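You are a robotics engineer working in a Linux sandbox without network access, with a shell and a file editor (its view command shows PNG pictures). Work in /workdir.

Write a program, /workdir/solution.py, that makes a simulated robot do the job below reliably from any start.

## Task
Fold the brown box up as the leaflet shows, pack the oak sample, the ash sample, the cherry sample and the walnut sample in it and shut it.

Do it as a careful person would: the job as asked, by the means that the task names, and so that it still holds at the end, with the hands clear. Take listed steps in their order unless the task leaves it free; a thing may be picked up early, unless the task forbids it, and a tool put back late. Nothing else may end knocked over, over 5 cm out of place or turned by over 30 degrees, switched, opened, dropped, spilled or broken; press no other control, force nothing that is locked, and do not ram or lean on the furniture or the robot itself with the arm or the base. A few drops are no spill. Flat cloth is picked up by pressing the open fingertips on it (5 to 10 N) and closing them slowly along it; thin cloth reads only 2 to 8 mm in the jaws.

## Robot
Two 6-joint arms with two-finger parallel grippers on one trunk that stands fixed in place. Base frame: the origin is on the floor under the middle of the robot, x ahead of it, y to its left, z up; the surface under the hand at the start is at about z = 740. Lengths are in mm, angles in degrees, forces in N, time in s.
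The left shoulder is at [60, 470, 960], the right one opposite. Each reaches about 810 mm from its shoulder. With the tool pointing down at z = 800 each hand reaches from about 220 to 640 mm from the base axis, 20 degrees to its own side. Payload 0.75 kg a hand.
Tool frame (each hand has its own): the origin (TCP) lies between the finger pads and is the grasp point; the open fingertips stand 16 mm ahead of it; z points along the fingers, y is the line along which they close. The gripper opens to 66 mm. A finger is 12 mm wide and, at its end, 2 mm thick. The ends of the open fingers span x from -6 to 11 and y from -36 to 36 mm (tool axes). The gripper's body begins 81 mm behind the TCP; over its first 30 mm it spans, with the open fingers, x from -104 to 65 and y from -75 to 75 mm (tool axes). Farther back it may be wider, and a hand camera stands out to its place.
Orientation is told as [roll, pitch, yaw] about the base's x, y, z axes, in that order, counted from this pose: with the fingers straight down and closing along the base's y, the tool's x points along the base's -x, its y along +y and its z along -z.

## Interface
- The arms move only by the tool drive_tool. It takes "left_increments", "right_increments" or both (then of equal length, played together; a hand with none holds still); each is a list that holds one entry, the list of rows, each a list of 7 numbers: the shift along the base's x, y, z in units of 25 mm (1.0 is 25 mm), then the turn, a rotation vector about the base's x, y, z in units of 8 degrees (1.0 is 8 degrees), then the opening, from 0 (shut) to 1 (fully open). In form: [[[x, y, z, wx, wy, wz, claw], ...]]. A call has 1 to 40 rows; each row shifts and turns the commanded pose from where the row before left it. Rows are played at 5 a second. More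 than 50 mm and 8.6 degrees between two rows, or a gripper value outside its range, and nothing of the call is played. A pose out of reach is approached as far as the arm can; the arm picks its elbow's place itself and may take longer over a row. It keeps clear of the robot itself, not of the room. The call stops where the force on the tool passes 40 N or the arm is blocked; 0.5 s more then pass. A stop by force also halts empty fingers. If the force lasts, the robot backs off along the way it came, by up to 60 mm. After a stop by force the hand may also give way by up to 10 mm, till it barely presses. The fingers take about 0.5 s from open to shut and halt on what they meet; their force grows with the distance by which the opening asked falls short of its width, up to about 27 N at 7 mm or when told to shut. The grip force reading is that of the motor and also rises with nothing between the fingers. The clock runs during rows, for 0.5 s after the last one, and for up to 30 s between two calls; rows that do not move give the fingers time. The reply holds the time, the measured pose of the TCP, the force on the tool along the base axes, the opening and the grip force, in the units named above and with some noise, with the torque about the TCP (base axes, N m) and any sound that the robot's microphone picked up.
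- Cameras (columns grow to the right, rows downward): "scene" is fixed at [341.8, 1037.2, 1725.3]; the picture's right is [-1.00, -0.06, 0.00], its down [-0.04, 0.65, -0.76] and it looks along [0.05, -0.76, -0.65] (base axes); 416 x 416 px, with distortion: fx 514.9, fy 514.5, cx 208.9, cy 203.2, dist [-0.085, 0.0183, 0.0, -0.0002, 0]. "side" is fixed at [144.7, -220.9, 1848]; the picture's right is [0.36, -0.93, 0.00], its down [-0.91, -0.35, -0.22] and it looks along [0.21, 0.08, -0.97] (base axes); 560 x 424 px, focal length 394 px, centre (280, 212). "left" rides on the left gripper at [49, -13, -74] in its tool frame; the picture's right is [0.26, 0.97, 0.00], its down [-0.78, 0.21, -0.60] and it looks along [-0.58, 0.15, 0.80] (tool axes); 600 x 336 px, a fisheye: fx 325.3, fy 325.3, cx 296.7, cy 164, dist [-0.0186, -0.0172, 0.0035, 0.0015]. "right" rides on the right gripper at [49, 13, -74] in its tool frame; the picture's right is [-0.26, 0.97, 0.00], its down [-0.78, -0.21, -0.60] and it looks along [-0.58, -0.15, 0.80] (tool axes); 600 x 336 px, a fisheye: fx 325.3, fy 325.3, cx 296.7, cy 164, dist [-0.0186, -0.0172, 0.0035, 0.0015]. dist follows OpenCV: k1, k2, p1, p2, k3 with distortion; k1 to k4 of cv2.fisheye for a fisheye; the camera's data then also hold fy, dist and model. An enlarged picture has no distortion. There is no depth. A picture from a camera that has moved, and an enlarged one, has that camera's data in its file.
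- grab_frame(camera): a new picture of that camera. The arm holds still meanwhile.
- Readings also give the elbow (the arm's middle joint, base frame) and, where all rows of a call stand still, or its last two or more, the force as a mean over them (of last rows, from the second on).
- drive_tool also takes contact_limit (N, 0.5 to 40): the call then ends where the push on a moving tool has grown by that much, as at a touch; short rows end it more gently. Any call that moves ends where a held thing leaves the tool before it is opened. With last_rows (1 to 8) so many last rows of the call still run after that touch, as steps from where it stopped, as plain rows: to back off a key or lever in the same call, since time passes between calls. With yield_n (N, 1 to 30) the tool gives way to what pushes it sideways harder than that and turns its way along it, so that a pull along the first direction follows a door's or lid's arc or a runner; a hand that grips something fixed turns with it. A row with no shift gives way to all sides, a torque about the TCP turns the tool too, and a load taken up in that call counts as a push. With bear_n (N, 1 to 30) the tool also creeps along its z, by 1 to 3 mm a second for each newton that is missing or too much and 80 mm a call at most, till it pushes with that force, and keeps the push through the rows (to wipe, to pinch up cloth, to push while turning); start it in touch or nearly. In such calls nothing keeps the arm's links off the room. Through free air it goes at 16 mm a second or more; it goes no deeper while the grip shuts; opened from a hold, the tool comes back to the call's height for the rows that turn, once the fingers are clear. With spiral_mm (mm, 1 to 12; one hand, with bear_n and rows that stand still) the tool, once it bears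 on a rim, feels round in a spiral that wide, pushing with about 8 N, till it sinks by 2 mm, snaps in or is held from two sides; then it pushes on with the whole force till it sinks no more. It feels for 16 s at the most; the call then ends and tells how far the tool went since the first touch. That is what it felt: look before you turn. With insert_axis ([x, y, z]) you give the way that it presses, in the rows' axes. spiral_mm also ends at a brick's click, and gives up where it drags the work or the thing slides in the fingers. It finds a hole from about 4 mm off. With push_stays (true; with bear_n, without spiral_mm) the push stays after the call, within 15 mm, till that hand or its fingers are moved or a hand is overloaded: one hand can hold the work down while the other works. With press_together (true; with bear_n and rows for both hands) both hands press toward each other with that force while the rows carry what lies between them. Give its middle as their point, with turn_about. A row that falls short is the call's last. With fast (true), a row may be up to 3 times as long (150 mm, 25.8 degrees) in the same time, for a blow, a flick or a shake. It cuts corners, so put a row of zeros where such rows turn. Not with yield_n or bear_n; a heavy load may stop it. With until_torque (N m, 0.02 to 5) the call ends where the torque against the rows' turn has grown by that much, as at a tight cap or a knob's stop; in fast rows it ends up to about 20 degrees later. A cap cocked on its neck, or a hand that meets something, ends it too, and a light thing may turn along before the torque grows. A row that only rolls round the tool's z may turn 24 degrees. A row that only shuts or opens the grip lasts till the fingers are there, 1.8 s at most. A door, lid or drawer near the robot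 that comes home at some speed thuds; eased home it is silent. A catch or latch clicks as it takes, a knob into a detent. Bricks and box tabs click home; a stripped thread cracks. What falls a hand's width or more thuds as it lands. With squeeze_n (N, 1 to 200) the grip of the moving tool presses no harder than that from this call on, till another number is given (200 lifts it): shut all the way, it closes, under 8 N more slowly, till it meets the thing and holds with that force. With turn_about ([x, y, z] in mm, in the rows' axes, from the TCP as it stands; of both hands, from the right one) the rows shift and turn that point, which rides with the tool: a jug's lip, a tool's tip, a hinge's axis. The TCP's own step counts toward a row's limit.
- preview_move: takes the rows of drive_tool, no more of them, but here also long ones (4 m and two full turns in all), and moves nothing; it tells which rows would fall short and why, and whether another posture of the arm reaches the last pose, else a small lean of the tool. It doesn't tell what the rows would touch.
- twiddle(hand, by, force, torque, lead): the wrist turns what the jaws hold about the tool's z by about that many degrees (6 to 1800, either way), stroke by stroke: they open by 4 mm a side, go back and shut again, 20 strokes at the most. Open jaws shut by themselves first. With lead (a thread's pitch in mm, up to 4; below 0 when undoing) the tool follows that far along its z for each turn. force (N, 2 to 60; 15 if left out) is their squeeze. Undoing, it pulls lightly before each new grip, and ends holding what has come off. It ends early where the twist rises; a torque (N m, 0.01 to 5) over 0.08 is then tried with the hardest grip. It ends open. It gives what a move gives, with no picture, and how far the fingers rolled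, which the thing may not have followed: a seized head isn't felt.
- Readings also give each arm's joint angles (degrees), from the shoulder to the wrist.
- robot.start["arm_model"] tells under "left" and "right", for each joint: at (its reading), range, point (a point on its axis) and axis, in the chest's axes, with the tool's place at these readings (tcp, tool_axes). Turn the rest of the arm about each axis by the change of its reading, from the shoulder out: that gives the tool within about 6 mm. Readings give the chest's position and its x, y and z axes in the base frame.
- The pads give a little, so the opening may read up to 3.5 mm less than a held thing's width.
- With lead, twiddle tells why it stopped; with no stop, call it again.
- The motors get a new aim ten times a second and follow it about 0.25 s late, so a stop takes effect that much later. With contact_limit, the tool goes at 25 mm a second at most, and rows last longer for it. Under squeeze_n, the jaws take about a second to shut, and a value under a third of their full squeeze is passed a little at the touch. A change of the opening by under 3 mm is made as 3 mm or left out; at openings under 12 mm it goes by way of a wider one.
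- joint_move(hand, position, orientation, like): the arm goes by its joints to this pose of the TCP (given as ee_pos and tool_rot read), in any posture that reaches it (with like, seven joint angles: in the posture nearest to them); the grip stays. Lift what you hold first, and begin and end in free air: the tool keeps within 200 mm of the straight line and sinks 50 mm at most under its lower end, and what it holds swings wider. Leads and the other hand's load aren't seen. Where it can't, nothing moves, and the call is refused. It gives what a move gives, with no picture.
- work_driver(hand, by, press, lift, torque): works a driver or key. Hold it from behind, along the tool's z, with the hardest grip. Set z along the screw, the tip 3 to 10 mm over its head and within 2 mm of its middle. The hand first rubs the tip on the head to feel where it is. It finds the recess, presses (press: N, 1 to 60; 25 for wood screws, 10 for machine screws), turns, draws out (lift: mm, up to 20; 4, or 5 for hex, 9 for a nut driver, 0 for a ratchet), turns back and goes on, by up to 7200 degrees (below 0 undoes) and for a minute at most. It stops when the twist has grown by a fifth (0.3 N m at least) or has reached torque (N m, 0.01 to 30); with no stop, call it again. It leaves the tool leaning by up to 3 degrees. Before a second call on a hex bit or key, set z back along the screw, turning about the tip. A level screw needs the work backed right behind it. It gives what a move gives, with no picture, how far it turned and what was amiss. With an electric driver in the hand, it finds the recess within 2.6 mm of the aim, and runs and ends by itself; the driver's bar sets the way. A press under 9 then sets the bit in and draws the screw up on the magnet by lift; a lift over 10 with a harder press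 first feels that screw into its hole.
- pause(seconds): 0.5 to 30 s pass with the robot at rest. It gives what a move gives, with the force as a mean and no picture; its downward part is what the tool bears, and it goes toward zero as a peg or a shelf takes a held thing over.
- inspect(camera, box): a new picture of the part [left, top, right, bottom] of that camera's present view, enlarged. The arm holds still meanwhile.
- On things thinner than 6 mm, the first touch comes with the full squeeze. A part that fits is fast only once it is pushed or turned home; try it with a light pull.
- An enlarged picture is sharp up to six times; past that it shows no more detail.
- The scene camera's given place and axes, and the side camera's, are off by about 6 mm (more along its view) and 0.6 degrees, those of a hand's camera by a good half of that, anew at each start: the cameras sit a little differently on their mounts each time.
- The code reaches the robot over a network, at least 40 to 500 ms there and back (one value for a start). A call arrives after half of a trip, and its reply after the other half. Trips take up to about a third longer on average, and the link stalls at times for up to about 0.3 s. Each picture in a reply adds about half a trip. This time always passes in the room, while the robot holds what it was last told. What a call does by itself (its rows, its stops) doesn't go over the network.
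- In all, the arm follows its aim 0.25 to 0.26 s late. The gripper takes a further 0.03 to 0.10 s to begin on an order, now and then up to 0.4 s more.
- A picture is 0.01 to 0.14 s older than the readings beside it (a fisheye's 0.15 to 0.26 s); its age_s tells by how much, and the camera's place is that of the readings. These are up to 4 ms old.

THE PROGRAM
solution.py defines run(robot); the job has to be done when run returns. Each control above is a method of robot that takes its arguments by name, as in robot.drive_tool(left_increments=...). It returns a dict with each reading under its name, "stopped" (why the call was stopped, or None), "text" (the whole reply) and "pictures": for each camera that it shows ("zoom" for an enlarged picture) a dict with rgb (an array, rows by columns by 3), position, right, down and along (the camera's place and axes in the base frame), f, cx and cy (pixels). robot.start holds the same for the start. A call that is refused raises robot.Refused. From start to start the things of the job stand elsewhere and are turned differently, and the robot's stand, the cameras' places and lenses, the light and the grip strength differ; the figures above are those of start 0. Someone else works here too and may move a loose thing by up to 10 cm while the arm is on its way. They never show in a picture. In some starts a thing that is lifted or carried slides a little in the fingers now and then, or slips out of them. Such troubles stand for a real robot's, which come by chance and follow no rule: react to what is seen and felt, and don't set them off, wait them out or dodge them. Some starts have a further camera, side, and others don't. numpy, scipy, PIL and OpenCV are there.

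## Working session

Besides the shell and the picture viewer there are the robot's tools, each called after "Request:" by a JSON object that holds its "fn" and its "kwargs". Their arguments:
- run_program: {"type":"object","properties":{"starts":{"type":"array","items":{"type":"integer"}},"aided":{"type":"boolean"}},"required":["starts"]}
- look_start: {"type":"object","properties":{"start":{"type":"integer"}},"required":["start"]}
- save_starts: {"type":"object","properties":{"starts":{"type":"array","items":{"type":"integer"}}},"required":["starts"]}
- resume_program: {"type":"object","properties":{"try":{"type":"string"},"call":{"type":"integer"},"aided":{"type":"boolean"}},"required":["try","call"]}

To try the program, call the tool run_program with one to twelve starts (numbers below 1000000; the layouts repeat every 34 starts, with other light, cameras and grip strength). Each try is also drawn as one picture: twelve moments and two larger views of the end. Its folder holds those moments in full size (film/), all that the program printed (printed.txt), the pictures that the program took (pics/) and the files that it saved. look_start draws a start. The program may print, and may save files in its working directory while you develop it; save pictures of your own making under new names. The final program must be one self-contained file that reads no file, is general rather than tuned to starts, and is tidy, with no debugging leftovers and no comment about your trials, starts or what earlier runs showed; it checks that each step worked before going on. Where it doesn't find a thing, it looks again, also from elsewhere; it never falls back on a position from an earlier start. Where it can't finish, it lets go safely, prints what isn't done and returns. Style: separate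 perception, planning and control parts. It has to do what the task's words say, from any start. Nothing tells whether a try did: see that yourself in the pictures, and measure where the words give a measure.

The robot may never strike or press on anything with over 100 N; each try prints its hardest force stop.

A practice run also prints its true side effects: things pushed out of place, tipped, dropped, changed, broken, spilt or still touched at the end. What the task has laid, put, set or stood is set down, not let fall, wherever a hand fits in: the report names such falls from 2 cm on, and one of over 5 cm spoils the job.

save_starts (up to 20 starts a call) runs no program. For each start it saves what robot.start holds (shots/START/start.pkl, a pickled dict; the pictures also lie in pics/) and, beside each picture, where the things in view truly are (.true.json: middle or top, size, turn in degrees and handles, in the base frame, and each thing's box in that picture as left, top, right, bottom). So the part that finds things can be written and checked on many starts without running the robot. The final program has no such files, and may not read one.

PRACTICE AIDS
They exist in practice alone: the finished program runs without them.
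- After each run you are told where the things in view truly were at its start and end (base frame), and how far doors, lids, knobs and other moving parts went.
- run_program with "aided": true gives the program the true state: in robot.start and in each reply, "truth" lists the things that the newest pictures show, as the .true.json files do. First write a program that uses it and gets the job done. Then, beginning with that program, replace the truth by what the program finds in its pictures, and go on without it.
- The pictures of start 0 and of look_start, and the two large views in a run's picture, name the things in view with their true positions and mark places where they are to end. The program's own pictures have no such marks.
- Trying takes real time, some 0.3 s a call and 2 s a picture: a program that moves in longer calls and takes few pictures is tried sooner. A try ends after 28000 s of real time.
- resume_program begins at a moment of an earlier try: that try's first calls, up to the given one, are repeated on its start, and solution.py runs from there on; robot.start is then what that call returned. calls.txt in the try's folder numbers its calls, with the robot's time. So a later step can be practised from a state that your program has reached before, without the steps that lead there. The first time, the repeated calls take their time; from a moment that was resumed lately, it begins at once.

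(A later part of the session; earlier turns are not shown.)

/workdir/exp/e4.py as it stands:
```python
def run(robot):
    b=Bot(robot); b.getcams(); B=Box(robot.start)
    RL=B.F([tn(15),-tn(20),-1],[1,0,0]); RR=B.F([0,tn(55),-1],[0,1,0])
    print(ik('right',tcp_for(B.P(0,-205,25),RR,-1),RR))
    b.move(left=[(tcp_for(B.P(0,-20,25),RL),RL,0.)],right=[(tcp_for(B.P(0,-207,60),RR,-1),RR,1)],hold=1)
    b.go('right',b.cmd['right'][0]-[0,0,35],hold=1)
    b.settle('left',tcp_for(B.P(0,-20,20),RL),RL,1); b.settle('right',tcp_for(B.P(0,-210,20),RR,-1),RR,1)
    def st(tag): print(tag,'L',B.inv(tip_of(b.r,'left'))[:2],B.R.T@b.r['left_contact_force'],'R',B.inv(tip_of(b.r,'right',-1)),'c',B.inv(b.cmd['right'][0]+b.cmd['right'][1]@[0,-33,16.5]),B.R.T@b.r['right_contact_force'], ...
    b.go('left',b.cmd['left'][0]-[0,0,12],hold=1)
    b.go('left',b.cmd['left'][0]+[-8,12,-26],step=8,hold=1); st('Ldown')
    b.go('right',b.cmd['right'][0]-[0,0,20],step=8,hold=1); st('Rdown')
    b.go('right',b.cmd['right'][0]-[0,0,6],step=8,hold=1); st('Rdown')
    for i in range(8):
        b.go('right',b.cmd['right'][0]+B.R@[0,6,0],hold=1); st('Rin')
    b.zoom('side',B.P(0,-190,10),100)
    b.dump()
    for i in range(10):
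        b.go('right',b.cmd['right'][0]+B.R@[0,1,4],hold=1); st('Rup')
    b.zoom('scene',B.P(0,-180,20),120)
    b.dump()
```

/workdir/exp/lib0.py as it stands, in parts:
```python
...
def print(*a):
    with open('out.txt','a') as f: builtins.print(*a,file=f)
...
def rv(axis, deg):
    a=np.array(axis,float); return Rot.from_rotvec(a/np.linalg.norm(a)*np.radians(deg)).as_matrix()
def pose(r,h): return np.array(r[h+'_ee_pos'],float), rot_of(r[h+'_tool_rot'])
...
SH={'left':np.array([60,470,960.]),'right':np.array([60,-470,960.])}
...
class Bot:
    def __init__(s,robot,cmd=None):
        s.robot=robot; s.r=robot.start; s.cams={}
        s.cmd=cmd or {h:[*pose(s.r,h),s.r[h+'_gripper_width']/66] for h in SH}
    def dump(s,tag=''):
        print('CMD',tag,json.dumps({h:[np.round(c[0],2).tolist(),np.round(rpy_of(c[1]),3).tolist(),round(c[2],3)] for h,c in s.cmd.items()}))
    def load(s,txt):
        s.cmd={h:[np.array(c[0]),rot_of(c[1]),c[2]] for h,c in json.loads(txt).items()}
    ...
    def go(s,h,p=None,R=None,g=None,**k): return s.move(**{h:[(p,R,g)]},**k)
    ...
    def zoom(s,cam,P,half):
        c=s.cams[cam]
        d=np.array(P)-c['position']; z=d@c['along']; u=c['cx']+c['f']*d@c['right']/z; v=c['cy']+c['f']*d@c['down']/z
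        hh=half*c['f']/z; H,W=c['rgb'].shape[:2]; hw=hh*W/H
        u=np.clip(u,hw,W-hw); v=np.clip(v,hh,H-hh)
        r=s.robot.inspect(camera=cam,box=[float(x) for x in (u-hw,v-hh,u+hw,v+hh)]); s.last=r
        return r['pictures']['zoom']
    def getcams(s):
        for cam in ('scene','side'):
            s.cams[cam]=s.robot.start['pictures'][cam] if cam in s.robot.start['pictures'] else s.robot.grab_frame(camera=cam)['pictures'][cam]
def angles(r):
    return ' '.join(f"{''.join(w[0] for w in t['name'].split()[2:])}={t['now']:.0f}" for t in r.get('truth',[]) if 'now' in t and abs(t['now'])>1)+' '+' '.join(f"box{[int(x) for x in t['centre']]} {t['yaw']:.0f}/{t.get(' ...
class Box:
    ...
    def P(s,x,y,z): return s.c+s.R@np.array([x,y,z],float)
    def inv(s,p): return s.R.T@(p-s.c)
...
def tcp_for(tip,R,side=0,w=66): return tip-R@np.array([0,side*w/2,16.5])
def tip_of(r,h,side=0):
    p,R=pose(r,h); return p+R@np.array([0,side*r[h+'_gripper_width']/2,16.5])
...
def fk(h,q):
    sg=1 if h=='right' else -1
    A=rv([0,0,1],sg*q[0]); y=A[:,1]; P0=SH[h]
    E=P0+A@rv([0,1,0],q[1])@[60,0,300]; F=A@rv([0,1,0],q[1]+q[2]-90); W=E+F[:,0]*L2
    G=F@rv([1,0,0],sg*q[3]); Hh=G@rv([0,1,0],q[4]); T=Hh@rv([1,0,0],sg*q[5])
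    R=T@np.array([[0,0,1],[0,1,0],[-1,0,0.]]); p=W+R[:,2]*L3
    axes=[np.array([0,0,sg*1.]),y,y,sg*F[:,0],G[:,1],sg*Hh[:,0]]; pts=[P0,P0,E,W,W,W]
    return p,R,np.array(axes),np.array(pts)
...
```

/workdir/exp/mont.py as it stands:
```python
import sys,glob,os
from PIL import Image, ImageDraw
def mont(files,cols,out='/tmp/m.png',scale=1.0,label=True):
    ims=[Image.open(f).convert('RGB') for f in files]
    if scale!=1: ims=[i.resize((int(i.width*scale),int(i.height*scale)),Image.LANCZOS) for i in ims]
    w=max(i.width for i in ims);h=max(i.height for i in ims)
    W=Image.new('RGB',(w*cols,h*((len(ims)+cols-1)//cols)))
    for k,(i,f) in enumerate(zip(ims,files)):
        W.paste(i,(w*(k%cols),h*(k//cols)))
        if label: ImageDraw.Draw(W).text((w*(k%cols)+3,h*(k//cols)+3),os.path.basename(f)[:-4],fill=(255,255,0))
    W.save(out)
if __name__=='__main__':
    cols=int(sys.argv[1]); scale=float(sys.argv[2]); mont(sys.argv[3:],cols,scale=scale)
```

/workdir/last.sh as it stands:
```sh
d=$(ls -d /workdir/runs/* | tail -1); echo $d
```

Request:
{"fn": "run_program", "kwargs": {"starts": [0], "aided": true}}

```text
start 0: the program ran to its end; ended at 31 s after 28 calls; force stops 0; side effects: sample box is still touched; picture: runs/009_start0/film.png
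truly, at the start (base frame, mm): brown box middle [342.0, -49.0, 741.0], turned 9.0 degrees; oak sample middle [439.0, 334.0, 750.0], turned 92.0 degrees; brown box inside top [342.0, -47.0, 743.0], turned 9.0 degrees; ash sample middle [270.0, -350.0, 750.0], turned 50.0 degrees; cherry sample middle [660.0, 392.0, 750.0], turned 11.0 degrees; walnut sample middle [548.0, -415.0, 750.0], turned -151.0 degrees; brown box right lid wing middle [407.0, 195.0, 741.0], turned to 0.0 degrees (shut 90.0, open 0.0); brown box right back ear middle [435.0, 83.0, 741.0], turned to 0.0 degrees (shut 90.0, open 0.0); brown box lid middle [308.0, 177.0, 741.0], turned to 0.0 degrees (shut 90.0, open 0.0); brown box back wall middle [325.0, 66.0, 741.0], turned to -0.0 degrees (shut 90.0, open 0.0); brown box inner wall middle [369.0, -220.0, 741.0], turned to 0.0 degrees (shut 90.0, open 0.0); brown box wall top middle [365.0, -192.0, 741.0], turned to -0.0 degrees (shut 90.0, open 0.0); brown box front wall middle [360.0, -164.0, 741.0], turned to -0.0 degrees (shut 90.0, open 0.0); brown box right front ear middle [471.0, -148.0, 741.0], turned to -0.0 degrees (shut 90.0, open 0.0); brown box lid flap middle [291.0, 282.0, 741.0], turned to 0.0 degrees (shut 90.0, open 0.0); brown box right side middle [453.0, -32.0, 741.0], turned to 0.0 degrees (shut 90.0, open 0.0)
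truly, at the end (base frame, mm): brown box middle [343.0, -49.0, 741.0], turned 9.0 degrees; oak sample middle [439.0, 334.0, 750.0], turned 92.0 degrees; brown box inside top [342.0, -48.0, 743.0], turned 9.0 degrees; ash sample middle [270.0, -350.0, 750.0], turned 50.0 degrees; cherry sample middle [660.0, 392.0, 750.0], turned 11.0 degrees; walnut sample middle [548.0, -415.0, 750.0], turned -151.0 degrees; brown box wall top middle [365.0, -193.0, 742.0], turned to -0.1 degrees (shut 90.0, open 0.0); brown box inner wall middle [369.0, -220.0, 742.0], turned to 0.1 degrees (shut 90.0, open 0.0); brown box front wall middle [360.0, -165.0, 742.0], turned to 0.0 degrees (shut 90.0, open 0.0); brown box left side middle [232.0, -66.0, 741.0], turned to 0.0 degrees (shut 90.0, open 0.0); brown box right side middle [453.0, -32.0, 741.0], turned to 0.0 degrees (shut 90.0, open 0.0); brown box right front ear middle [471.0, -148.0, 742.0], turned to 0.0 degrees (shut 90.0, open 0.0); brown box back wall middle [325.0, 66.0, 741.0], turned to 0.0 degrees (shut 90.0, open 0.0); brown box left front ear middle [250.0, -183.0, 742.0], turned to 0.0 degrees (shut 90.0, open 0.0); brown box left back ear middle [215.0, 48.0, 742.0], turned to 0.0 degrees (shut 90.0, open 0.0); brown box right back ear middle [435.0, 82.0, 742.0], turned to 0.0 degrees (shut 90.0, open 0.0)
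truly, parts that move: brown box right lid wing turns from 90 (shut) to 0 (open) degrees: 0 at the start, 0 to 0 on the way, 0 at the end; brown box right back ear turns from 90 (shut) to 0 (open) degrees: 0 at the start, 0 to 0 on the way, 0 at the end; brown box lid turns from 90 (shut) to 0 (open) degrees: 0 at the start, 0 to 0 on the way, 0 at the end; brown box back wall turns from 90 (shut) to 0 (open) degrees: -0 at the start, -0 to -0 on the way, 0 at the end; brown box inner wall turns from 90 (shut) to 0 (open) degrees: 0 at the start, 0 to 0.1 on the way, 0.1 at the end; brown box wall top turns from 90 (shut) to 0 (open) degrees: -0 at the start, -0.1 to -0 on the way, -0.1 at the end; brown box front wall turns from 90 (shut) to 0 (open) degrees: -0 at the start, -0 to -0 on the way, 0 at the end; brown box right front ear turns from 90 (shut) to 0 (open) degrees: -0 at the start, -0 to -0 on the way, 0 at the end
```

```bash
cd /workdir; d=$(./last.sh); cat $d/out.txt; python3 exp/mont.py 3 1 $d/pics/*zoom.png
```

```text
[ 10.4  31.7 121.4  73.5  58.6 -58. ]
Ldown L [  1.7 -19.2] [-0.7  2.1 17. ] R [  -2.8 -209.5   21.1] c [   3.2 -210.8   17.7] [-2.8 -0.4  1.5]  box[342, -49, 741] 9/0
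Rdown L [  1.7 -19.3] [-0.7  1.4 16.8] R [  -3.5 -209.2    2.6] c [   3.2 -210.8   -2.3] [-3.9  0.5  2. ]  box[343, -49, 741] 9/0
Rdown L [  1.7 -19.3] [ 0.5  1.8 16.4] R [  -3.9 -209.5   -3.8] c [   3.2 -210.8   -8.3] [-2.7 -0.1  3. ]  box[343, -49, 741] 9/0
Rin L [  1.7 -19.3] [ 0.6  1.8 16.3] R [  -2.  -206.9   -4. ] c [   3.2 -204.8   -8.3] [-2.7 -0.9  1.9]  box[343, -49, 741] 9/0
Rin L [  1.7 -19.3] [ 0.9  1.7 15.6] R [  -1.4 -200.8   -4.3] c [   3.2 -198.8   -8.3] [-3.1 -0.3  3. ]  box[343, -49, 741] 9/0
Rin L [  1.7 -19.3] [ 0.4  2.6 15.4] R [  -0.5 -196.3   -4.3] c [   3.2 -192.8   -8.3] [-2.5 -1.2  3.7]  box[343, -49, 741] 9/0
Rin L [  1.7 -19.3] [ 0.5  2.7 16.2] R [  -0.  -190.7   -4.4] c [   3.2 -186.8   -8.3] [-2.1 -0.7  2.8]  box[343, -49, 741] 9/0
Rin L [  1.7 -19.3] [ 1.   1.9 16.6] R [   0.1 -184.    -4.4] c [   3.2 -180.8   -8.3] [-2.4 -1.3  2.8]  box[343, -49, 741] 9/0
Rin L [  1.7 -19.3] [ 0.3  1.5 16. ] R [   0.1 -179.1   -4.2] c [   3.2 -174.8   -8.3] [-2.6 -1.3  2.2]  box[343, -49, 741] 9/0
Rin L [  1.7 -19.3] [ 1.2  1.9 16.5] R [  -0.4 -172.8   -4.2] c [   3.2 -168.8   -8.3] [-2.5 -1.8  3.4]  box[343, -49, 741] 9/0
Rin L [  1.7 -19.3] [-0.2  1.9 15.4] R [   0.8 -167.    -4.3] c [   3.2 -162.8   -8.3] [-3.4 -2.2  3.8]  box[343, -49, 741] 9/0
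CMD  {"left": [[332.69, -57.4, 738.38], [15.364, -20.394, -81.251], 0.0], "right": [[369.47, -203.87, 768.13], [54.757, -0.318, 9.482], 1]}
Rup L [  1.7 -19.3] [ 1.3  1.9 16.4] R [  -0.8 -164.5   -4.3] c [   3.2 -161.8   -4.3] [-0.5  0.2 -0.1]  box[343, -49, 741] 9/0
Rup L [  1.7 -19.3] [ 0.2  1.8 15.3] R [  -2.  -163.8   -4. ] c [   3.2 -160.8   -0.3] [ 0.6  0.  -4.1]  box[343, -49, 741] 9/0
Rup L [  1.7 -19.3] [ 0.8  2.5 15.8] R [  -1.4 -162.1    0.2] c [   3.2 -159.8    3.7] [ 1.4 -0.1 -3.5]  box[343, -49, 741] 9/0
Rup L [  1.7 -19.3] [ 0.4  2.7 15. ] R [   0.1 -161.8    5. ] c [   3.2 -158.8    7.7] [ 2.3 -0.4 -4.1]  box[343, -49, 741] 9/0
Rup L [  1.7 -19.3] [ 0.5  1.8 15. ] R [   0.8 -161.     9.2] c [   3.2 -157.8   11.7] [ 2.8 -0.  -4.6]  box[343, -49, 741] 9/0
Rup L [  1.7 -19.3] [ 1.1  2.7 15.5] R [   0.6 -158.9   13.4] c [   3.2 -156.8   15.7] [ 3.8  0.6 -3.8]  box[343, -49, 741] 9/0
Rup L [  1.7 -19.3] [ 1.   1.8 15.5] R [   1.2 -158.7   17.2] c [   3.2 -155.8   19.7] [ 4.1 -0.2 -4.2]  box[343, -49, 741] 9/0
Rup L [  1.7 -19.3] [-0.2  1.9 15.3] R [   1.4 -158.    21.2] c [   3.2 -154.8   23.7] [ 3.1  0.1 -4. ]  box[343, -49, 741] 9/0
Rup L [  1.7 -19.3] [ 0.6  2.8 15.6] R [   1.6 -157.2   24.7] c [   3.2 -153.8   27.7] [ 2.7  0.2 -3.1]  box[343, -49, 741] 9/0
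Rup L [  1.6 -19.4] [ 0.5  1.9 15. ] R [   0.6 -155.3   28.8] c [   3.2 -152.8   31.7] [ 3.3  0.3 -4. ]  box[343, -49, 741] 9/0
CMD  {"left": [[332.69, -57.4, 738.38], [15.364, -20.394, -81.251], 0.0], "right": [[367.91, -194.0, 808.13], [54.757, -0.318, 9.482], 1]}
```

```bash
cd /workdir; cat >> exp/lib0.py <<'E'
def touch(b,h,force=6,step=3,n=20,d=(0,0,-1)):
    for i in range(n):
        b.go(h,b.cmd[h][0]+step*np.array(d,float),hold=0)
        if b.r[h+'_contact_force'][2]>force or b.r['stopped']: return True
    return False
E
sed -i "s/    b.go('right',b.cmd\['right'\]\[0\]-\[0,0,6\],step=8,hold=1); st('Rdown')/    touch(b,'right',6); st('Rdown')/" exp/e4.py
cat exp/lib0.py exp/e4.py > solution.py
```

```text
(no output)
```

Request:
{"fn": "run_program", "kwargs": {"starts": [0], "aided": true}}

```text
start 0: the program ran to its end; ended at 33 s after 31 calls; force stops 0; side effects: sample box is still touched; sample box inner is still touched; picture: runs/010_start0/film.png
truly, at the start (base frame, mm): brown box middle [342.0, -49.0, 741.0], turned 9.0 degrees; oak sample middle [439.0, 334.0, 750.0], turned 92.0 degrees; brown box inside top [342.0, -47.0, 743.0], turned 9.0 degrees; ash sample middle [270.0, -350.0, 750.0], turned 50.0 degrees; cherry sample middle [660.0, 392.0, 750.0], turned 11.0 degrees; walnut sample middle [548.0, -415.0, 750.0], turned -151.0 degrees; brown box right lid wing middle [407.0, 195.0, 741.0], turned to 0.0 degrees (shut 90.0, open 0.0); brown box right back ear middle [435.0, 83.0, 741.0], turned to 0.0 degrees (shut 90.0, open 0.0); brown box lid middle [308.0, 177.0, 741.0], turned to 0.0 degrees (shut 90.0, open 0.0); brown box back wall middle [325.0, 66.0, 741.0], turned to -0.0 degrees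 (shut 90.0, open 0.0); brown box inner wall middle [369.0, -220.0, 741.0], turned to 0.0 degrees (shut 90.0, open 0.0); brown box wall top middle [365.0, -192.0, 741.0], turned to -0.0 degrees (shut 90.0, open 0.0); brown box front wall middle [360.0, -164.0, 741.0], turned to -0.0 degrees (shut 90.0, open 0.0); brown box right front ear middle [471.0, -148.0, 741.0], turned to -0.0 degrees (shut 90.0, open 0.0); brown box lid flap middle [291.0, 282.0, 741.0], turned to 0.0 degrees (shut 90.0, open 0.0); brown box right side middle [453.0, -32.0, 741.0], turned to 0.0 degrees (shut 90.0, open 0.0)
truly, at the end (base frame, mm): brown box middle [344.0, -43.0, 741.0], turned 11.0 degrees; oak sample middle [439.0, 334.0, 750.0], turned 92.0 degrees; brown box inside top [344.0, -42.0, 743.0], turned 11.0 degrees; ash sample middle [270.0, -350.0, 750.0], turned 50.0 degrees; cherry sample middle [660.0, 392.0, 750.0], turned 11.0 degrees; walnut sample middle [548.0, -415.0, 750.0], turned -151.0 degrees; brown box inner wall middle [376.0, -207.0, 759.0], turned to 25.9 degrees (shut 90.0, open 0.0); brown box wall top middle [372.0, -186.0, 742.0], turned to 14.2 degrees (shut 90.0, open 0.0); brown box front wall middle [366.0, -158.0, 741.0], turned to -0.1 degrees (shut 90.0, open 0.0); brown box left side middle [235.0, -65.0, 742.0], turned to 0.0 degrees (shut 90.0, open 0.0); brown box right side middle [454.0, -22.0, 741.0], turned to 0.0 degrees (shut 90.0, open 0.0); brown box back wall middle [322.0, 71.0, 741.0], turned to 0.0 degrees (shut 90.0, open 0.0); brown box right front ear middle [476.0, -137.0, 742.0], turned to 0.1 degrees (shut 90.0, open 0.0); brown box left front ear middle [257.0, -180.0, 742.0], turned to 0.1 degrees (shut 90.0, open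 0.0); brown box left back ear middle [213.0, 50.0, 742.0], turned to 0.0 degrees (shut 90.0, open 0.0); brown box right back ear middle [432.0, 92.0, 742.0], turned to 0.0 degrees (shut 90.0, open 0.0)
truly, parts that move: brown box right lid wing turns from 90 (shut) to 0 (open) degrees: 0 at the start, 0 to 0 on the way, 0 at the end; brown box right back ear turns from 90 (shut) to 0 (open) degrees: 0 at the start, 0 to 0 on the way, 0 at the end; brown box lid turns from 90 (shut) to 0 (open) degrees: 0 at the start, 0 to 0 on the way, 0 at the end; brown box back wall turns from 90 (shut) to 0 (open) degrees: -0 at the start, -0 to -0 on the way, 0 at the end; brown box inner wall turns from 90 (shut) to 0 (open) degrees: 0 at the start, -0.1 to 25.9 on the way, 25.9 at the end; brown box wall top turns from 90 (shut) to 0 (open) degrees: -0 at the start, -0 to 14.2 on the way, 14.2 at the end; brown box front wall turns from 90 (shut) to 0 (open) degrees: -0 at the start, -0.1 to 1.1 on the way, -0.1 at the end; brown box right front ear turns from 90 (shut) to 0 (open) degrees: -0 at the start, -0 to 0.1 on the way, 0.1 at the end
```

```bash
cd /workdir; d=$(./last.sh); cat $d/out.txt | grep -v CMD; python3 exp/mont.py 3 1 $d/pics/*zoom.png
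```

```text
[ 10.4  31.7 121.4  73.5  58.6 -58. ]
Ldown L [  1.1 -19.8] [ 0.3  0.5 17. ] R [  -2.5 -208.8   21.5] c [   3.1 -210.9   17.6] [-2.6  0.5  2.4]  box[342, -49, 741] 9/0
Rdown L [  1.1 -19.8] [ 1.3  0.7 16.3] R [  -3.4 -209.2    2.3] c [   3.1 -210.9   -2.4] [-2.9 -0.3  1.9]  box[342, -49, 741] 9/0
Rdown L [  1.2 -19.8] [ 1.6  0.7 15.3] R [  -3.2 -209.4   -7.5] c [   3.1 -210.9  -14.4] [-4.4 -1.1  8. ]  box[342, -49, 741] 9/0
Rin L [  1.2 -19.8] [ 1.1  0.7 15.4] R [  -1.9 -208.7   -7.3] c [   3.1 -204.9  -14.4] [-4.6 -5.   8.7]  box[342, -49, 741] 9/0
Rin L [  1.2 -19.8] [ 0.7  0.1 15.4] R [  -0.2 -207.7   -7.5] c [   3.1 -198.9  -14.4] [-5.9 -7.8 10.4]  box[342, -49, 741] 9/0
Rin L [  1.2 -19.8] [ 0.1  1.7 16.1] R [   1.9 -205.9   -7.5] c [   3.1 -192.9  -14.4] [ -6.3 -10.5  12.6]  box[342, -49, 741] 9/0
Rin L [  1.2 -19.8] [ 0.   0.9 15.4] R [   5.3 -201.9   -7.4] c [   3.1 -186.9  -14.4] [ -5.5 -13.3  15.1]  box[342, -49, 741] 9/0
Rin L [  1.3 -19.8] [ 0.3  1.5 15.2] R [   5.6 -200.7   -7.6] c [   3.1 -180.9  -14.4] [ -7.1 -14.8  14.8]  box[343, -49, 741] 9/0
Rin L [  1.4 -19.5] [ 0.1  4.5 17.2] R [   6.1 -200.    -7.4] c [   3.1 -174.9  -14.4] [ -9.6 -20.2  16.6]  box[343, -49, 741] 9/0
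Rin L [  1.6 -18.7] [-0.5  5.8 17.9] R [   7.4 -199.3   -7.7] c [   3.1 -168.9  -14.4] [-12.6 -23.9  20. ]  box[343, -48, 741] 9/0
Rin L [  2.  -17.7] [-0.5  7.5 18.8] R [   9.2 -197.9   -7.5] c [   3.1 -162.9  -14.4] [-13.2 -26.5  22.6]  box[343, -47, 741] 10/0
Rup L [  2.2 -17.2] [-0.7  6.7 19.2] R [  10.5 -197.1   -7.3] c [   3.1 -161.9  -10.4] [-10.9 -24.6  15.7]  box[343, -46, 741] 10/0
Rup L [  2.4 -17.1] [-1.8  8.1 19.7] R [  10.9 -196.8   -7.2] c [   3.1 -160.9   -6.4] [ -6.9 -22.6   8.5]  box[343, -46, 741] 10/0
Rup L [  2.5 -16.9] [-0.9  9.5 20.8] R [  11.3 -196.7   -7.1] c [   3.1 -159.9   -2.4] [ -4.6 -21.5   4.5]  box[343, -45, 741] 10/0
Rup L [  2.7 -16.7] [-0.9  9.  20. ] R [  11.9 -196.4   -7. ] c [   3.1 -158.9    1.6] [ -0.3 -19.8  -2.9]  box[343, -45, 741] 10/0
Rup L [  3.2 -16. ] [-0.6  9.  19.6] R [  13.4 -195.6   -2.4] c [   3.1 -157.9    5.6] [  0.3 -19.8  -2.9] iw=1 wt=1 fw=1 box[344, -44, 741] 10/0
Rup L [  3.6 -15.6] [ 0.9  9.3 20.1] R [  14.7 -194.6    2.1] c [   3.1 -156.9    9.6] [  0.9 -18.9  -2.1] iw=5 wt=5 box[344, -44, 741] 11/0
Rup L [  3.6 -15.3] [-0.8  8.9 20.5] R [  15.7 -192.9    7.5] c [   3.1 -155.9   13.6] [  1.5 -19.5  -1. ] iw=8 wt=8 box[344, -44, 741] 11/0
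Rup L [  3.9 -15.1] [-2.   8.8 20.1] R [  16.4 -190.8   13.1] c [   3.1 -154.9   17.6] [ -0.  -19.3   1.7] iw=12 wt=11 box[344, -43, 741] 11/0
Rup L [  3.8 -15.1] [-2.   8.9 20.3] R [  16.4 -188.    18.7] c [   3.1 -153.9   21.6] [  0.5 -17.7   3.3] iw=16 wt=14 box[344, -43, 741] 11/0
Rup L [  3.8 -15.1] [-1.5  8.3 20. ] R [  16.6 -183.5   25.1] c [   3.1 -152.9   25.6] [  0.3 -15.3   5.2] iw=26 wt=14 box[344, -43, 741] 11/0
```

View /tmp/m.png

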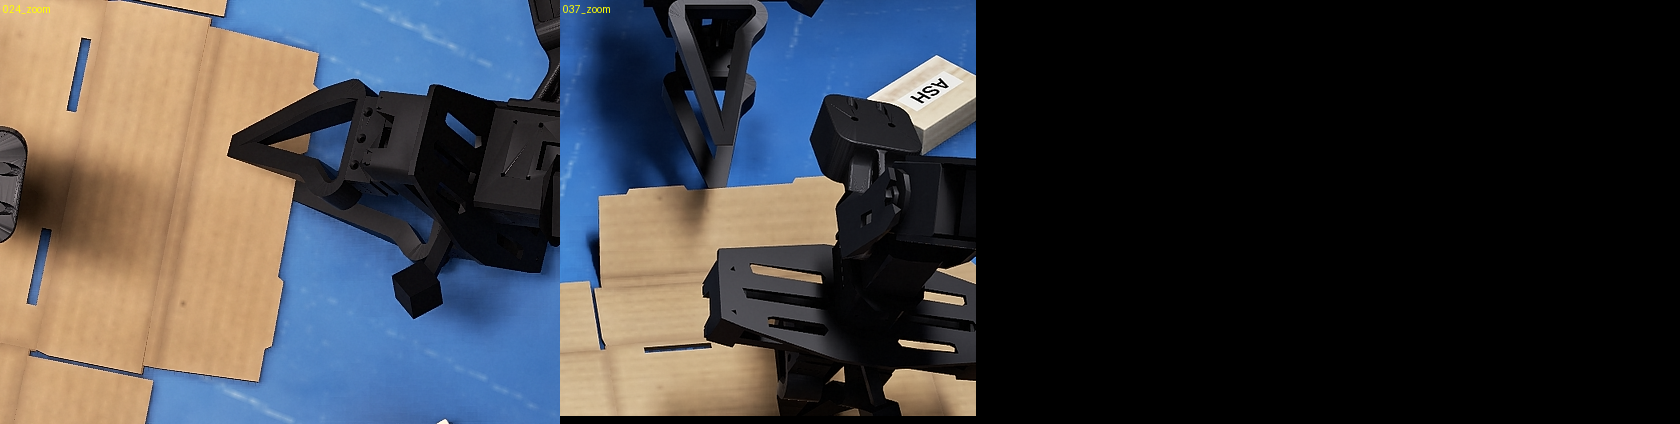

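```bash
cd /workdir
python3 - <<'E'
s=open('exp/lib0.py').read()
s=s.replace("""        s.cmd=cmd or {h:[*pose(s.r,h),s.r[h+'_gripper_width']/66] for h in SH}
""","""        if STATE: s.load(STATE); s.r=robot.pause(seconds=0.5)
        else: s.cmd={h:[*pose(s.r,h),s.r[h+'_gripper_width']/66] for h in SH}
""")
s=s.replace("print('CMD',tag,json.dumps(","builtins.print(file=open('state.txt','a'),*['CMD',tag,s.r['clock'],json.dumps(").replace("for h,c in s.cmd.items()}))\n    def load","for h,c in s.cmd.items()})])\n    def load")
open('exp/lib0.py','w').write(s)
E
cat > exp/mk.py <<'E'
import sys,glob,re
state=None
if len(sys.argv)>2:
    d=glob.glob(f'/workdir/runs/{int(sys.argv[2]):03d}_*')[0]
    L=[l for l in open(d+'/state.txt') if l.split()[1]==sys.argv[3]][-1]
    t=float(L.split()[2]); state=L[L.index('{'):].strip()
    calls=[l.split() for l in open(d+'/calls.txt')]
    c=min((c for c in calls if c[0].isdigit()),key=lambda c:abs(float(c[1])-t+0.1))
    print('resume',d.split('/')[-1],c,t)
open('/workdir/solution.py','w').write(f'STATE={state!r}\n'+open('/workdir/exp/lib0.py').read()+open(f'/workdir/exp/{sys.argv[1]}.py').read())
E
grep CMD runs/010_start0/out.txt | tail -1 | sed 's/CMD /CMD a 32.4/' > runs/010_start0/state.txt; tail -3 runs/010_start0/calls.txt
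cat > exp/e5.py <<'E'
def run(robot):
    b=Bot(robot); b.getcams(); B=Box(b.r)
    def st(tag): print(tag,'R',B.inv(tip_of(b.r,'right',-1)),B.R.T@b.r['right_contact_force'],angles(b.r))
    def tipto(x,y,z,R=None,**k):
        R=b.cmd['right'][1] if R is None else R
        b.go('right',tcp_for(B.P(x,y,z),R,-1),R,hold=1,**k); st(f'{y},{z}')
    tipto(0,-165,25); tipto(0,-180,25); tipto(0,-195,20)
    b.r=robot.pause(seconds=3); st('wait')
    tipto(0,-200,5); tipto(0,-175,5); tipto(0,-160,8); tipto(0,-150,15); tipto(0,-140,25); tipto(0,-130,30); tipto(0,-120,35)
    b.zoom('scene',B.P(0,-130,20),120)
    tipto(0,-110,35); tipto(0,-100,35); tipto(0,-110,35); tipto(0,-120,35); tipto(0,-135,30); tipto(0,-150,25); tipto(0,-180,20); tipto(0,-200,20)
    for i in range(3): b.r=robot.pause(seconds=10); st('wait')
    b.zoom('scene',B.P(0,-130,20),120)
    b.dump('a')
E
python3 exp/mk.py e5 10 a
```

```text
29 31.7 s drive_tool
30 32.7 s drive_tool
31 32.9 s inspect
resume 010_start0 ['30', '32.7', 's', 'drive_tool'] 32.4
```

Request:
{"fn": "resume_program", "kwargs": {"try": "010_start0", "call": 30, "aided": true}}

```text
start 0: the program ran to its end; ended at 89 s after 27 calls; force stops 0; side effects: sample box is still touched; picture: runs/011_start0/film.png
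truly, at the start (base frame, mm): brown box middle [342.0, -49.0, 741.0], turned 9.0 degrees; oak sample middle [439.0, 334.0, 750.0], turned 92.0 degrees; brown box inside top [342.0, -47.0, 743.0], turned 9.0 degrees; ash sample middle [270.0, -350.0, 750.0], turned 50.0 degrees; cherry sample middle [660.0, 392.0, 750.0], turned 11.0 degrees; walnut sample middle [548.0, -415.0, 750.0], turned -151.0 degrees; brown box right lid wing middle [407.0, 195.0, 741.0], turned to 0.0 degrees (shut 90.0, open 0.0); brown box right back ear middle [435.0, 83.0, 741.0], turned to 0.0 degrees (shut 90.0, open 0.0); brown box lid middle [308.0, 177.0, 741.0], turned to 0.0 degrees (shut 90.0, open 0.0); brown box back wall middle [325.0, 66.0, 741.0], turned to -0.0 degrees (shut 90.0, open 0.0); brown box inner wall middle [369.0, -220.0, 741.0], turned to 0.0 degrees (shut 90.0, open 0.0); brown box wall top middle [365.0, -192.0, 741.0], turned to -0.0 degrees (shut 90.0, open 0.0); brown box front wall middle [360.0, -164.0, 741.0], turned to -0.0 degrees (shut 90.0, open 0.0); brown box right front ear middle [471.0, -148.0, 741.0], turned to -0.0 degrees (shut 90.0, open 0.0); brown box lid flap middle [291.0, 282.0, 741.0], turned to 0.0 degrees (shut 90.0, open 0.0); brown box right side middle [453.0, -32.0, 741.0], turned to 0.0 degrees (shut 90.0, open 0.0)
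truly, at the end (base frame, mm): brown box middle [345.0, -45.0, 741.0], turned 11.0 degrees; oak sample middle [439.0, 334.0, 750.0], turned 92.0 degrees; brown box inside top [344.0, -44.0, 743.0], turned 11.0 degrees; ash sample middle [270.0, -350.0, 750.0], turned 50.0 degrees; cherry sample middle [660.0, 392.0, 750.0], turned 11.0 degrees; walnut sample middle [548.0, -415.0, 750.0], turned -151.0 degrees; brown box inner wall middle [377.0, -215.0, 745.0], turned to 9.8 degrees (shut 90.0, open 0.0); brown box wall top middle [372.0, -188.0, 742.0], turned to -1.2 degrees (shut 90.0, open 0.0); brown box front wall middle [367.0, -160.0, 742.0], turned to 0.2 degrees (shut 90.0, open 0.0); brown box left side middle [235.0, -67.0, 742.0], turned to 0.0 degrees (shut 90.0, open 0.0); brown box right side middle [454.0, -24.0, 742.0], turned to 0.0 degrees (shut 90.0, open 0.0); brown box back wall middle [322.0, 69.0, 741.0], turned to 0.0 degrees (shut 90.0, open 0.0); brown box right front ear middle [476.0, -140.0, 742.0], turned to 0.1 degrees (shut 90.0, open 0.0); brown box left front ear middle [257.0, -182.0, 742.0], turned to 0.1 degrees (shut 90.0, open 0.0); brown box left back ear middle [213.0, 48.0, 742.0], turned to 0.0 degrees (shut 90.0, open 0.0); brown box right back ear middle [432.0, 90.0, 742.0], turned to 0.0 degrees (shut 90.0, open 0.0)
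truly, parts that move: brown box right lid wing turns from 90 (shut) to 0 (open) degrees: 0 at the start, 0 to 0 on the way, 0 at the end; brown box right back ear turns from 90 (shut) to 0 (open) degrees: 0 at the start, 0 to 0 on the way, 0 at the end; brown box lid turns from 90 (shut) to 0 (open) degrees: 0 at the start, 0 to 0 on the way, 0 at the end; brown box back wall turns from 90 (shut) to 0 (open) degrees: -0 at the start, -0 to -0 on the way, 0 at the end; brown box inner wall turns from 90 (shut) to 0 (open) degrees: 0 at the start, -0.1 to 30.8 on the way, 9.8 at the end; brown box wall top turns from 90 (shut) to 0 (open) degrees: -0 at the start, -1.3 to 14.2 on the way, -1.2 at the end; brown box front wall turns from 90 (shut) to 0 (open) degrees: -0 at the start, -0.1 to 1.1 on the way, 0.2 at the end; brown box right front ear turns from 90 (shut) to 0 (open) degrees: -0 at the start, -0 to 0.1 on the way, 0.1 at the end
```

```bash
cd /workdir; d=$(./last.sh); cat $d/out.txt | grep -v CMD; python3 exp/mont.py 3 1 $d/pics/*zoom.png
```

```text
-165,25 R [   7.3 -186.9   28.2] [ -3.6 -11.5   5.3] iw=31 wt=14 box[344, -43, 741] 11/0
-180,25 R [  -0.5 -181.2   29.6] [ 0.6 -0.3  1.6] iw=10 wt=-1 box[344, -44, 741] 11/0
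-195,20 R [  -1.3 -193.7   24.7] [-1.  -0.3  2. ] iw=10 wt=-1 box[344, -44, 741] 11/0
wait R [  -1.7 -193.8   24.4] [-0.1  0.3  2.1] iw=10 wt=-1 box[344, -44, 741] 11/0
-200,5 R [  -6.  -198.9    8.9] [-1.6  0.2  2.8] iw=10 wt=-1 box[344, -44, 741] 11/0
-175,5 R [  -6.3 -175.9    8.5] [-3.2 -0.8  2.4] iw=10 wt=-1 box[344, -44, 741] 11/0
-160,8 R [  -6.7 -161.6    8.9] [-3.1 -0.2 -0.2] wt=-1 iw=10 box[344, -44, 741] 11/0
-150,15 R [  -9.8 -152.3   10.2] [-0.4 -0.7 -3.6] wt=-1 iw=10 box[344, -44, 741] 11/0
-140,25 R [  -9.2 -142.7   19.7] [-0.2 -0.2 -3.3] wt=-1 iw=10 box[344, -44, 741] 11/0
-130,30 R [  -8.8 -133.7   24. ] [-0.4 -0.2 -3.8] wt=-1 iw=10 box[344, -44, 741] 11/0
-120,35 R [  -8.2 -123.6   29.3] [ 0.3 -0.3 -3.8] wt=-1 iw=10 box[344, -44, 741] 11/0
-110,35 R [  -8.  -114.4   30.6] [-0.2 -1.  -1.5] wt=-1 iw=10 box[344, -44, 741] 11/0
-100,35 R [  -6.8 -103.9   32.4] [-1.3 -1.1 -0.2] wt=-1 iw=10 box[344, -45, 741] 11/0
-110,35 R [  -4.8 -110.1   32.6] [ 0.8  0.4 -1.2] wt=-1 iw=10 box[344, -45, 741] 11/0
-120,35 R [  -4.3 -119.7   31.6] [ 4.   1.6 -3. ] wt=-1 iw=10 box[344, -45, 741] 11/0
-135,30 R [  -2.9 -134.4   30.2] [ 2.9  0.7 -1.1] wt=-1 iw=10 box[344, -45, 741] 11/0
-150,25 R [  -1.3 -149.7   29.4] [1.4 0.5 1. ] wt=-1 iw=10 box[344, -45, 741] 11/0
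-180,20 R [   0.2 -179.    25.2] [0.8 0.  1.6] iw=10 wt=-1 box[344, -45, 741] 11/0
-200,20 R [   0.5 -198.8   24.7] [0.5 0.1 2.2] iw=10 wt=-1 box[344, -45, 741] 11/0
wait R [  -1.2 -198.7   23.6] [0.5 0.7 1.2] iw=10 wt=-1 box[344, -45, 741] 11/0
wait R [  -1.9 -198.8   23.1] [-0.4  0.8  0.8] iw=10 wt=-1 box[345, -45, 741] 11/0
wait R [  -2.3 -198.9   22.7] [-0.4  0.1  0.7] iw=10 wt=-1 box[345, -45, 741] 11/0
```

```bash
cd /workdir
cat > /tmp/t.py <<'E'
exec(open('exp/lib0.py').read())
print=builtins.print
import cv2
from PIL import Image
c0=np.array([398,-232,743.]); Rb=rv([0,0,1],-9.05)
S=4
outs=[]
for n,(y0,y1) in ((9,(-215,30)),(10,(80,370))):
    c=json.load(open(f'runs/003_start2/pics/0{n:02d}_zoom.json')); im=np.array(Image.open(f'runs/003_start2/pics/0{n:02d}_zoom.png').convert('RGB'))
    Y,X=np.meshgrid(np.arange(y0,y1,1/S),np.arange(-160,160,1/S))
    P=c0+X[...,None]*Rb[:,0]+Y[...,None]*Rb[:,1]-c['position']
    z=P@c['along']; u=c['cx']+c['f']*(P@c['right'])/z; v=c['cy']+c['f']*(P@c['down'])/z
    w=cv2.remap(im,u.astype('f4')-.5,v.astype('f4')-.5,cv2.INTER_CUBIC).astype(float)
    m=((w[...,0]-w[...,2])>-20)&(w.sum(2)>100)
    m=cv2.morphologyEx(m.astype('u1'),cv2.MORPH_OPEN,np.ones((3,3)))
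    cs,_=cv2.findContours(m,cv2.RETR_LIST,cv2.CHAIN_APPROX_NONE)
    for k in cs:
        if cv2.contourArea(k)>800:
            a=cv2.approxPolyDP(k,2.6,True)[:,0]
            print(n,' '.join(f'({p[1]/S-160:.1f},{p[0]/S+y0:.1f})' for p in a))
    outs.append(w.astype('u1'))
cv2.imwrite('/tmp/m.png',cv2.resize(np.hstack(outs)[...,::-1],None,fx=.6,fy=.6,interpolation=cv2.INTER_AREA))
E
python3 /tmp/t.py
```

```text
9 (32.5,-86.0) (33.8,-85.2) (68.8,-85.8) (69.2,-89.5) (32.8,-89.8)
9 (-63.2,-88.2) (-63.0,-86.2) (-61.5,-85.2) (-28.5,-85.2) (-26.8,-86.2) (-27.0,-90.0) (-62.2,-90.0)
9 (-120.8,-211.2) (-116.8,-205.5) (-119.2,-191.0) (-117.2,-188.8) (-117.8,-187.5) (-115.8,-185.5) (-116.2,-181.2) (-117.5,-180.0) (-120.2,-182.8) (-119.8,-183.5) (-118.0,-183.0) (-118.0,-184.0) (-119.8,-185.0) (-118.8,-186.5) (-120.8,-188.5) (-119.5,-190.2) (-121.5,-189.5) (-122.0,-191.8) (-123.8,-190.0) (-124.2,-187.8) (-125.0,-190.5) (-123.5,-191.0) (-124.8,-192.8) (-123.8,-194.5) (-125.0,-197.5) (-124.0,-197.8) (-123.5,-200.2) (-124.5,-203.2) (-121.8,-206.8) (-122.2,-208.5)
9 (-132.8,-97.5) (-132.0,-125.0) (-132.8,-124.8) (-133.0,-101.2) (-134.0,-101.2) (-134.0,-104.2) (-135.5,-103.2) (-137.0,-105.0) (-138.2,-105.0) (-138.2,-106.2) (-135.0,-106.0) (-135.8,-107.5) (-133.8,-109.8) (-134.0,-111.2) (-135.5,-110.0) (-135.2,-111.5) (-137.2,-111.5) (-136.2,-113.2) (-135.0,-111.8) (-134.0,-112.2) (-134.8,-115.5) (-133.5,-116.0) (-133.8,-127.0) (-132.5,-127.2) (-132.8,-131.2) (-133.0,-128.0) (-135.0,-128.0) (-134.0,-130.0) (-134.2,-132.8) (-135.8,-132.5) (-136.2,-134.2) (-139.2,-115.5) (-140.2,-115.2) (-139.8,-111.5) (-141.8,-100.8) (-140.2,-101.5) (-139.8,-99.8) (-138.0,-99.8) (-135.5,-101.5) (-136.8,-99.0) (-134.5,-97.8) (-133.2,-98.5)
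9 (-146.8,-215.0) (-123.8,-215.0) (-125.0,-203.2) (-127.8,-192.8) (-127.5,-188.8) (-130.0,-177.0) (-131.8,-161.5) (-133.8,-155.5) (-134.2,-147.0) (-133.2,-148.0) (-131.8,-159.2) (-130.0,-160.2) (-131.2,-161.0) (-130.8,-163.0) (-130.2,-161.0) (-127.8,-162.8) (-127.0,-161.5) (-125.2,-161.5) (-125.5,-159.8) (-119.5,-152.0) (-117.5,-151.2) (-88.2,-151.0) (-87.2,-150.2) (-87.0,-141.2) (-86.2,-141.0) (-87.2,-106.8) (-86.2,-91.8) (-84.0,-94.8) (-85.5,-99.2) (-85.2,-144.8) (-82.0,-145.5) (-81.0,-147.8) (-78.8,-190.2) (-77.2,-199.2) (-62.8,-199.5) (-59.2,-202.5) (-29.5,-202.5) (-25.5,-199.2) (32.8,-199.5) (36.0,-202.2) (62.5,-202.5) (66.0,-202.2) (69.2,-199.5) (83.8,-199.2) (87.2,-146.2) (88.2,-145.2) (91.8,-145.0) (92.2,-141.2) (91.5,-112.0) (92.2,-99.8) (90.2,-95.5) (90.5,-92.0) (93.2,-91.8) (93.5,-144.8) (92.8,-148.0) (93.5,-150.5) (127.5,-150.8) (129.2,-149.0) (138.0,-131.2) (138.0,-92.8) (140.0,-89.5) (140.0,29.8) (-134.0,29.8) (-134.0,-41.8) (-135.5,-45.8) (-138.8,-46.2) (-140.8,-48.0) (-140.5,-49.2) (-137.0,-51.0) (-135.5,-53.0) (-136.0,-56.2) (-138.2,-53.8) (-140.8,-56.5) (-140.5,-57.2) (-139.2,-56.5) (-138.2,-57.8) (-139.0,-60.8) (-138.0,-61.5) (-139.2,-63.2) (-136.0,-63.8) (-135.5,-65.0) (-136.8,-66.5) (-138.8,-65.8) (-139.0,-69.0) (-141.8,-68.5) (-141.0,-70.2) (-144.0,-73.8) (-144.8,-80.0) (-146.8,-74.0) (-147.8,-64.0) (-148.8,-63.2) (-149.0,-67.8) (-150.0,-68.2) (-150.0,-71.2) (-148.8,-72.0) (-150.0,-72.8) (-150.0,-74.5) (-149.0,-75.5) (-149.8,-76.8) (-149.0,-77.5) (-149.8,-77.8) (-149.2,-103.5) (-148.2,-104.0) (-149.2,-104.5) (-149.2,-109.0) (-148.2,-109.5) (-149.0,-110.0)
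9 (-150.2,-55.2) (-149.2,-55.2) (-149.8,-50.5) (-146.2,-52.5) (-147.5,-50.5) (-147.2,-49.0) (-145.0,-49.0) (-143.8,-47.2) (-144.8,-39.8) (-145.8,-37.8) (-147.8,-37.2) (-147.5,-35.8) (-148.5,-35.8) (-150.2,-41.8)
9 (-152.0,15.0) (-151.8,5.5) (-150.8,5.2) (-151.8,5.0) (-151.0,-28.2) (-149.8,-28.0) (-149.5,-29.2) (-146.5,-28.8) (-143.2,-22.5) (-141.8,-21.8) (-141.0,-13.8) (-144.5,-4.2) (-144.8,4.5) (-149.5,9.8) (-149.5,12.2) (-148.2,14.2)
10 (-134.0,80.0) (139.8,80.0) (139.8,85.8) (137.8,88.5) (137.8,124.2) (128.5,142.8) (126.5,144.0) (93.0,143.8) (92.2,134.8) (93.0,132.5) (93.0,121.5) (92.2,121.0) (93.2,115.2) (92.2,112.8) (93.0,87.5) (90.0,87.8) (89.8,139.0) (89.0,140.8) (85.8,141.8) (85.8,146.0) (93.5,148.5) (100.2,152.8) (110.0,162.8) (119.2,177.0) (127.0,192.8) (126.8,290.2) (85.8,307.2) (85.0,313.5) (80.8,314.2) (79.5,315.5) (68.0,355.2) (-62.8,355.0) (-74.5,315.2) (-80.5,313.0) (-81.0,307.0) (-121.5,290.0) (-121.5,192.0) (-113.5,176.2) (-105.2,163.5) (-95.5,153.0) (-88.8,148.5) (-81.5,146.8) (-80.5,145.5) (-80.5,142.2) (-84.2,139.8) (-84.0,90.2) (-86.0,87.0) (-87.2,91.5) (-87.5,143.0) (-88.5,143.8) (-120.8,143.8) (-123.0,142.5) (-132.2,123.2) (-132.2,88.2) (-134.0,86.5)
```

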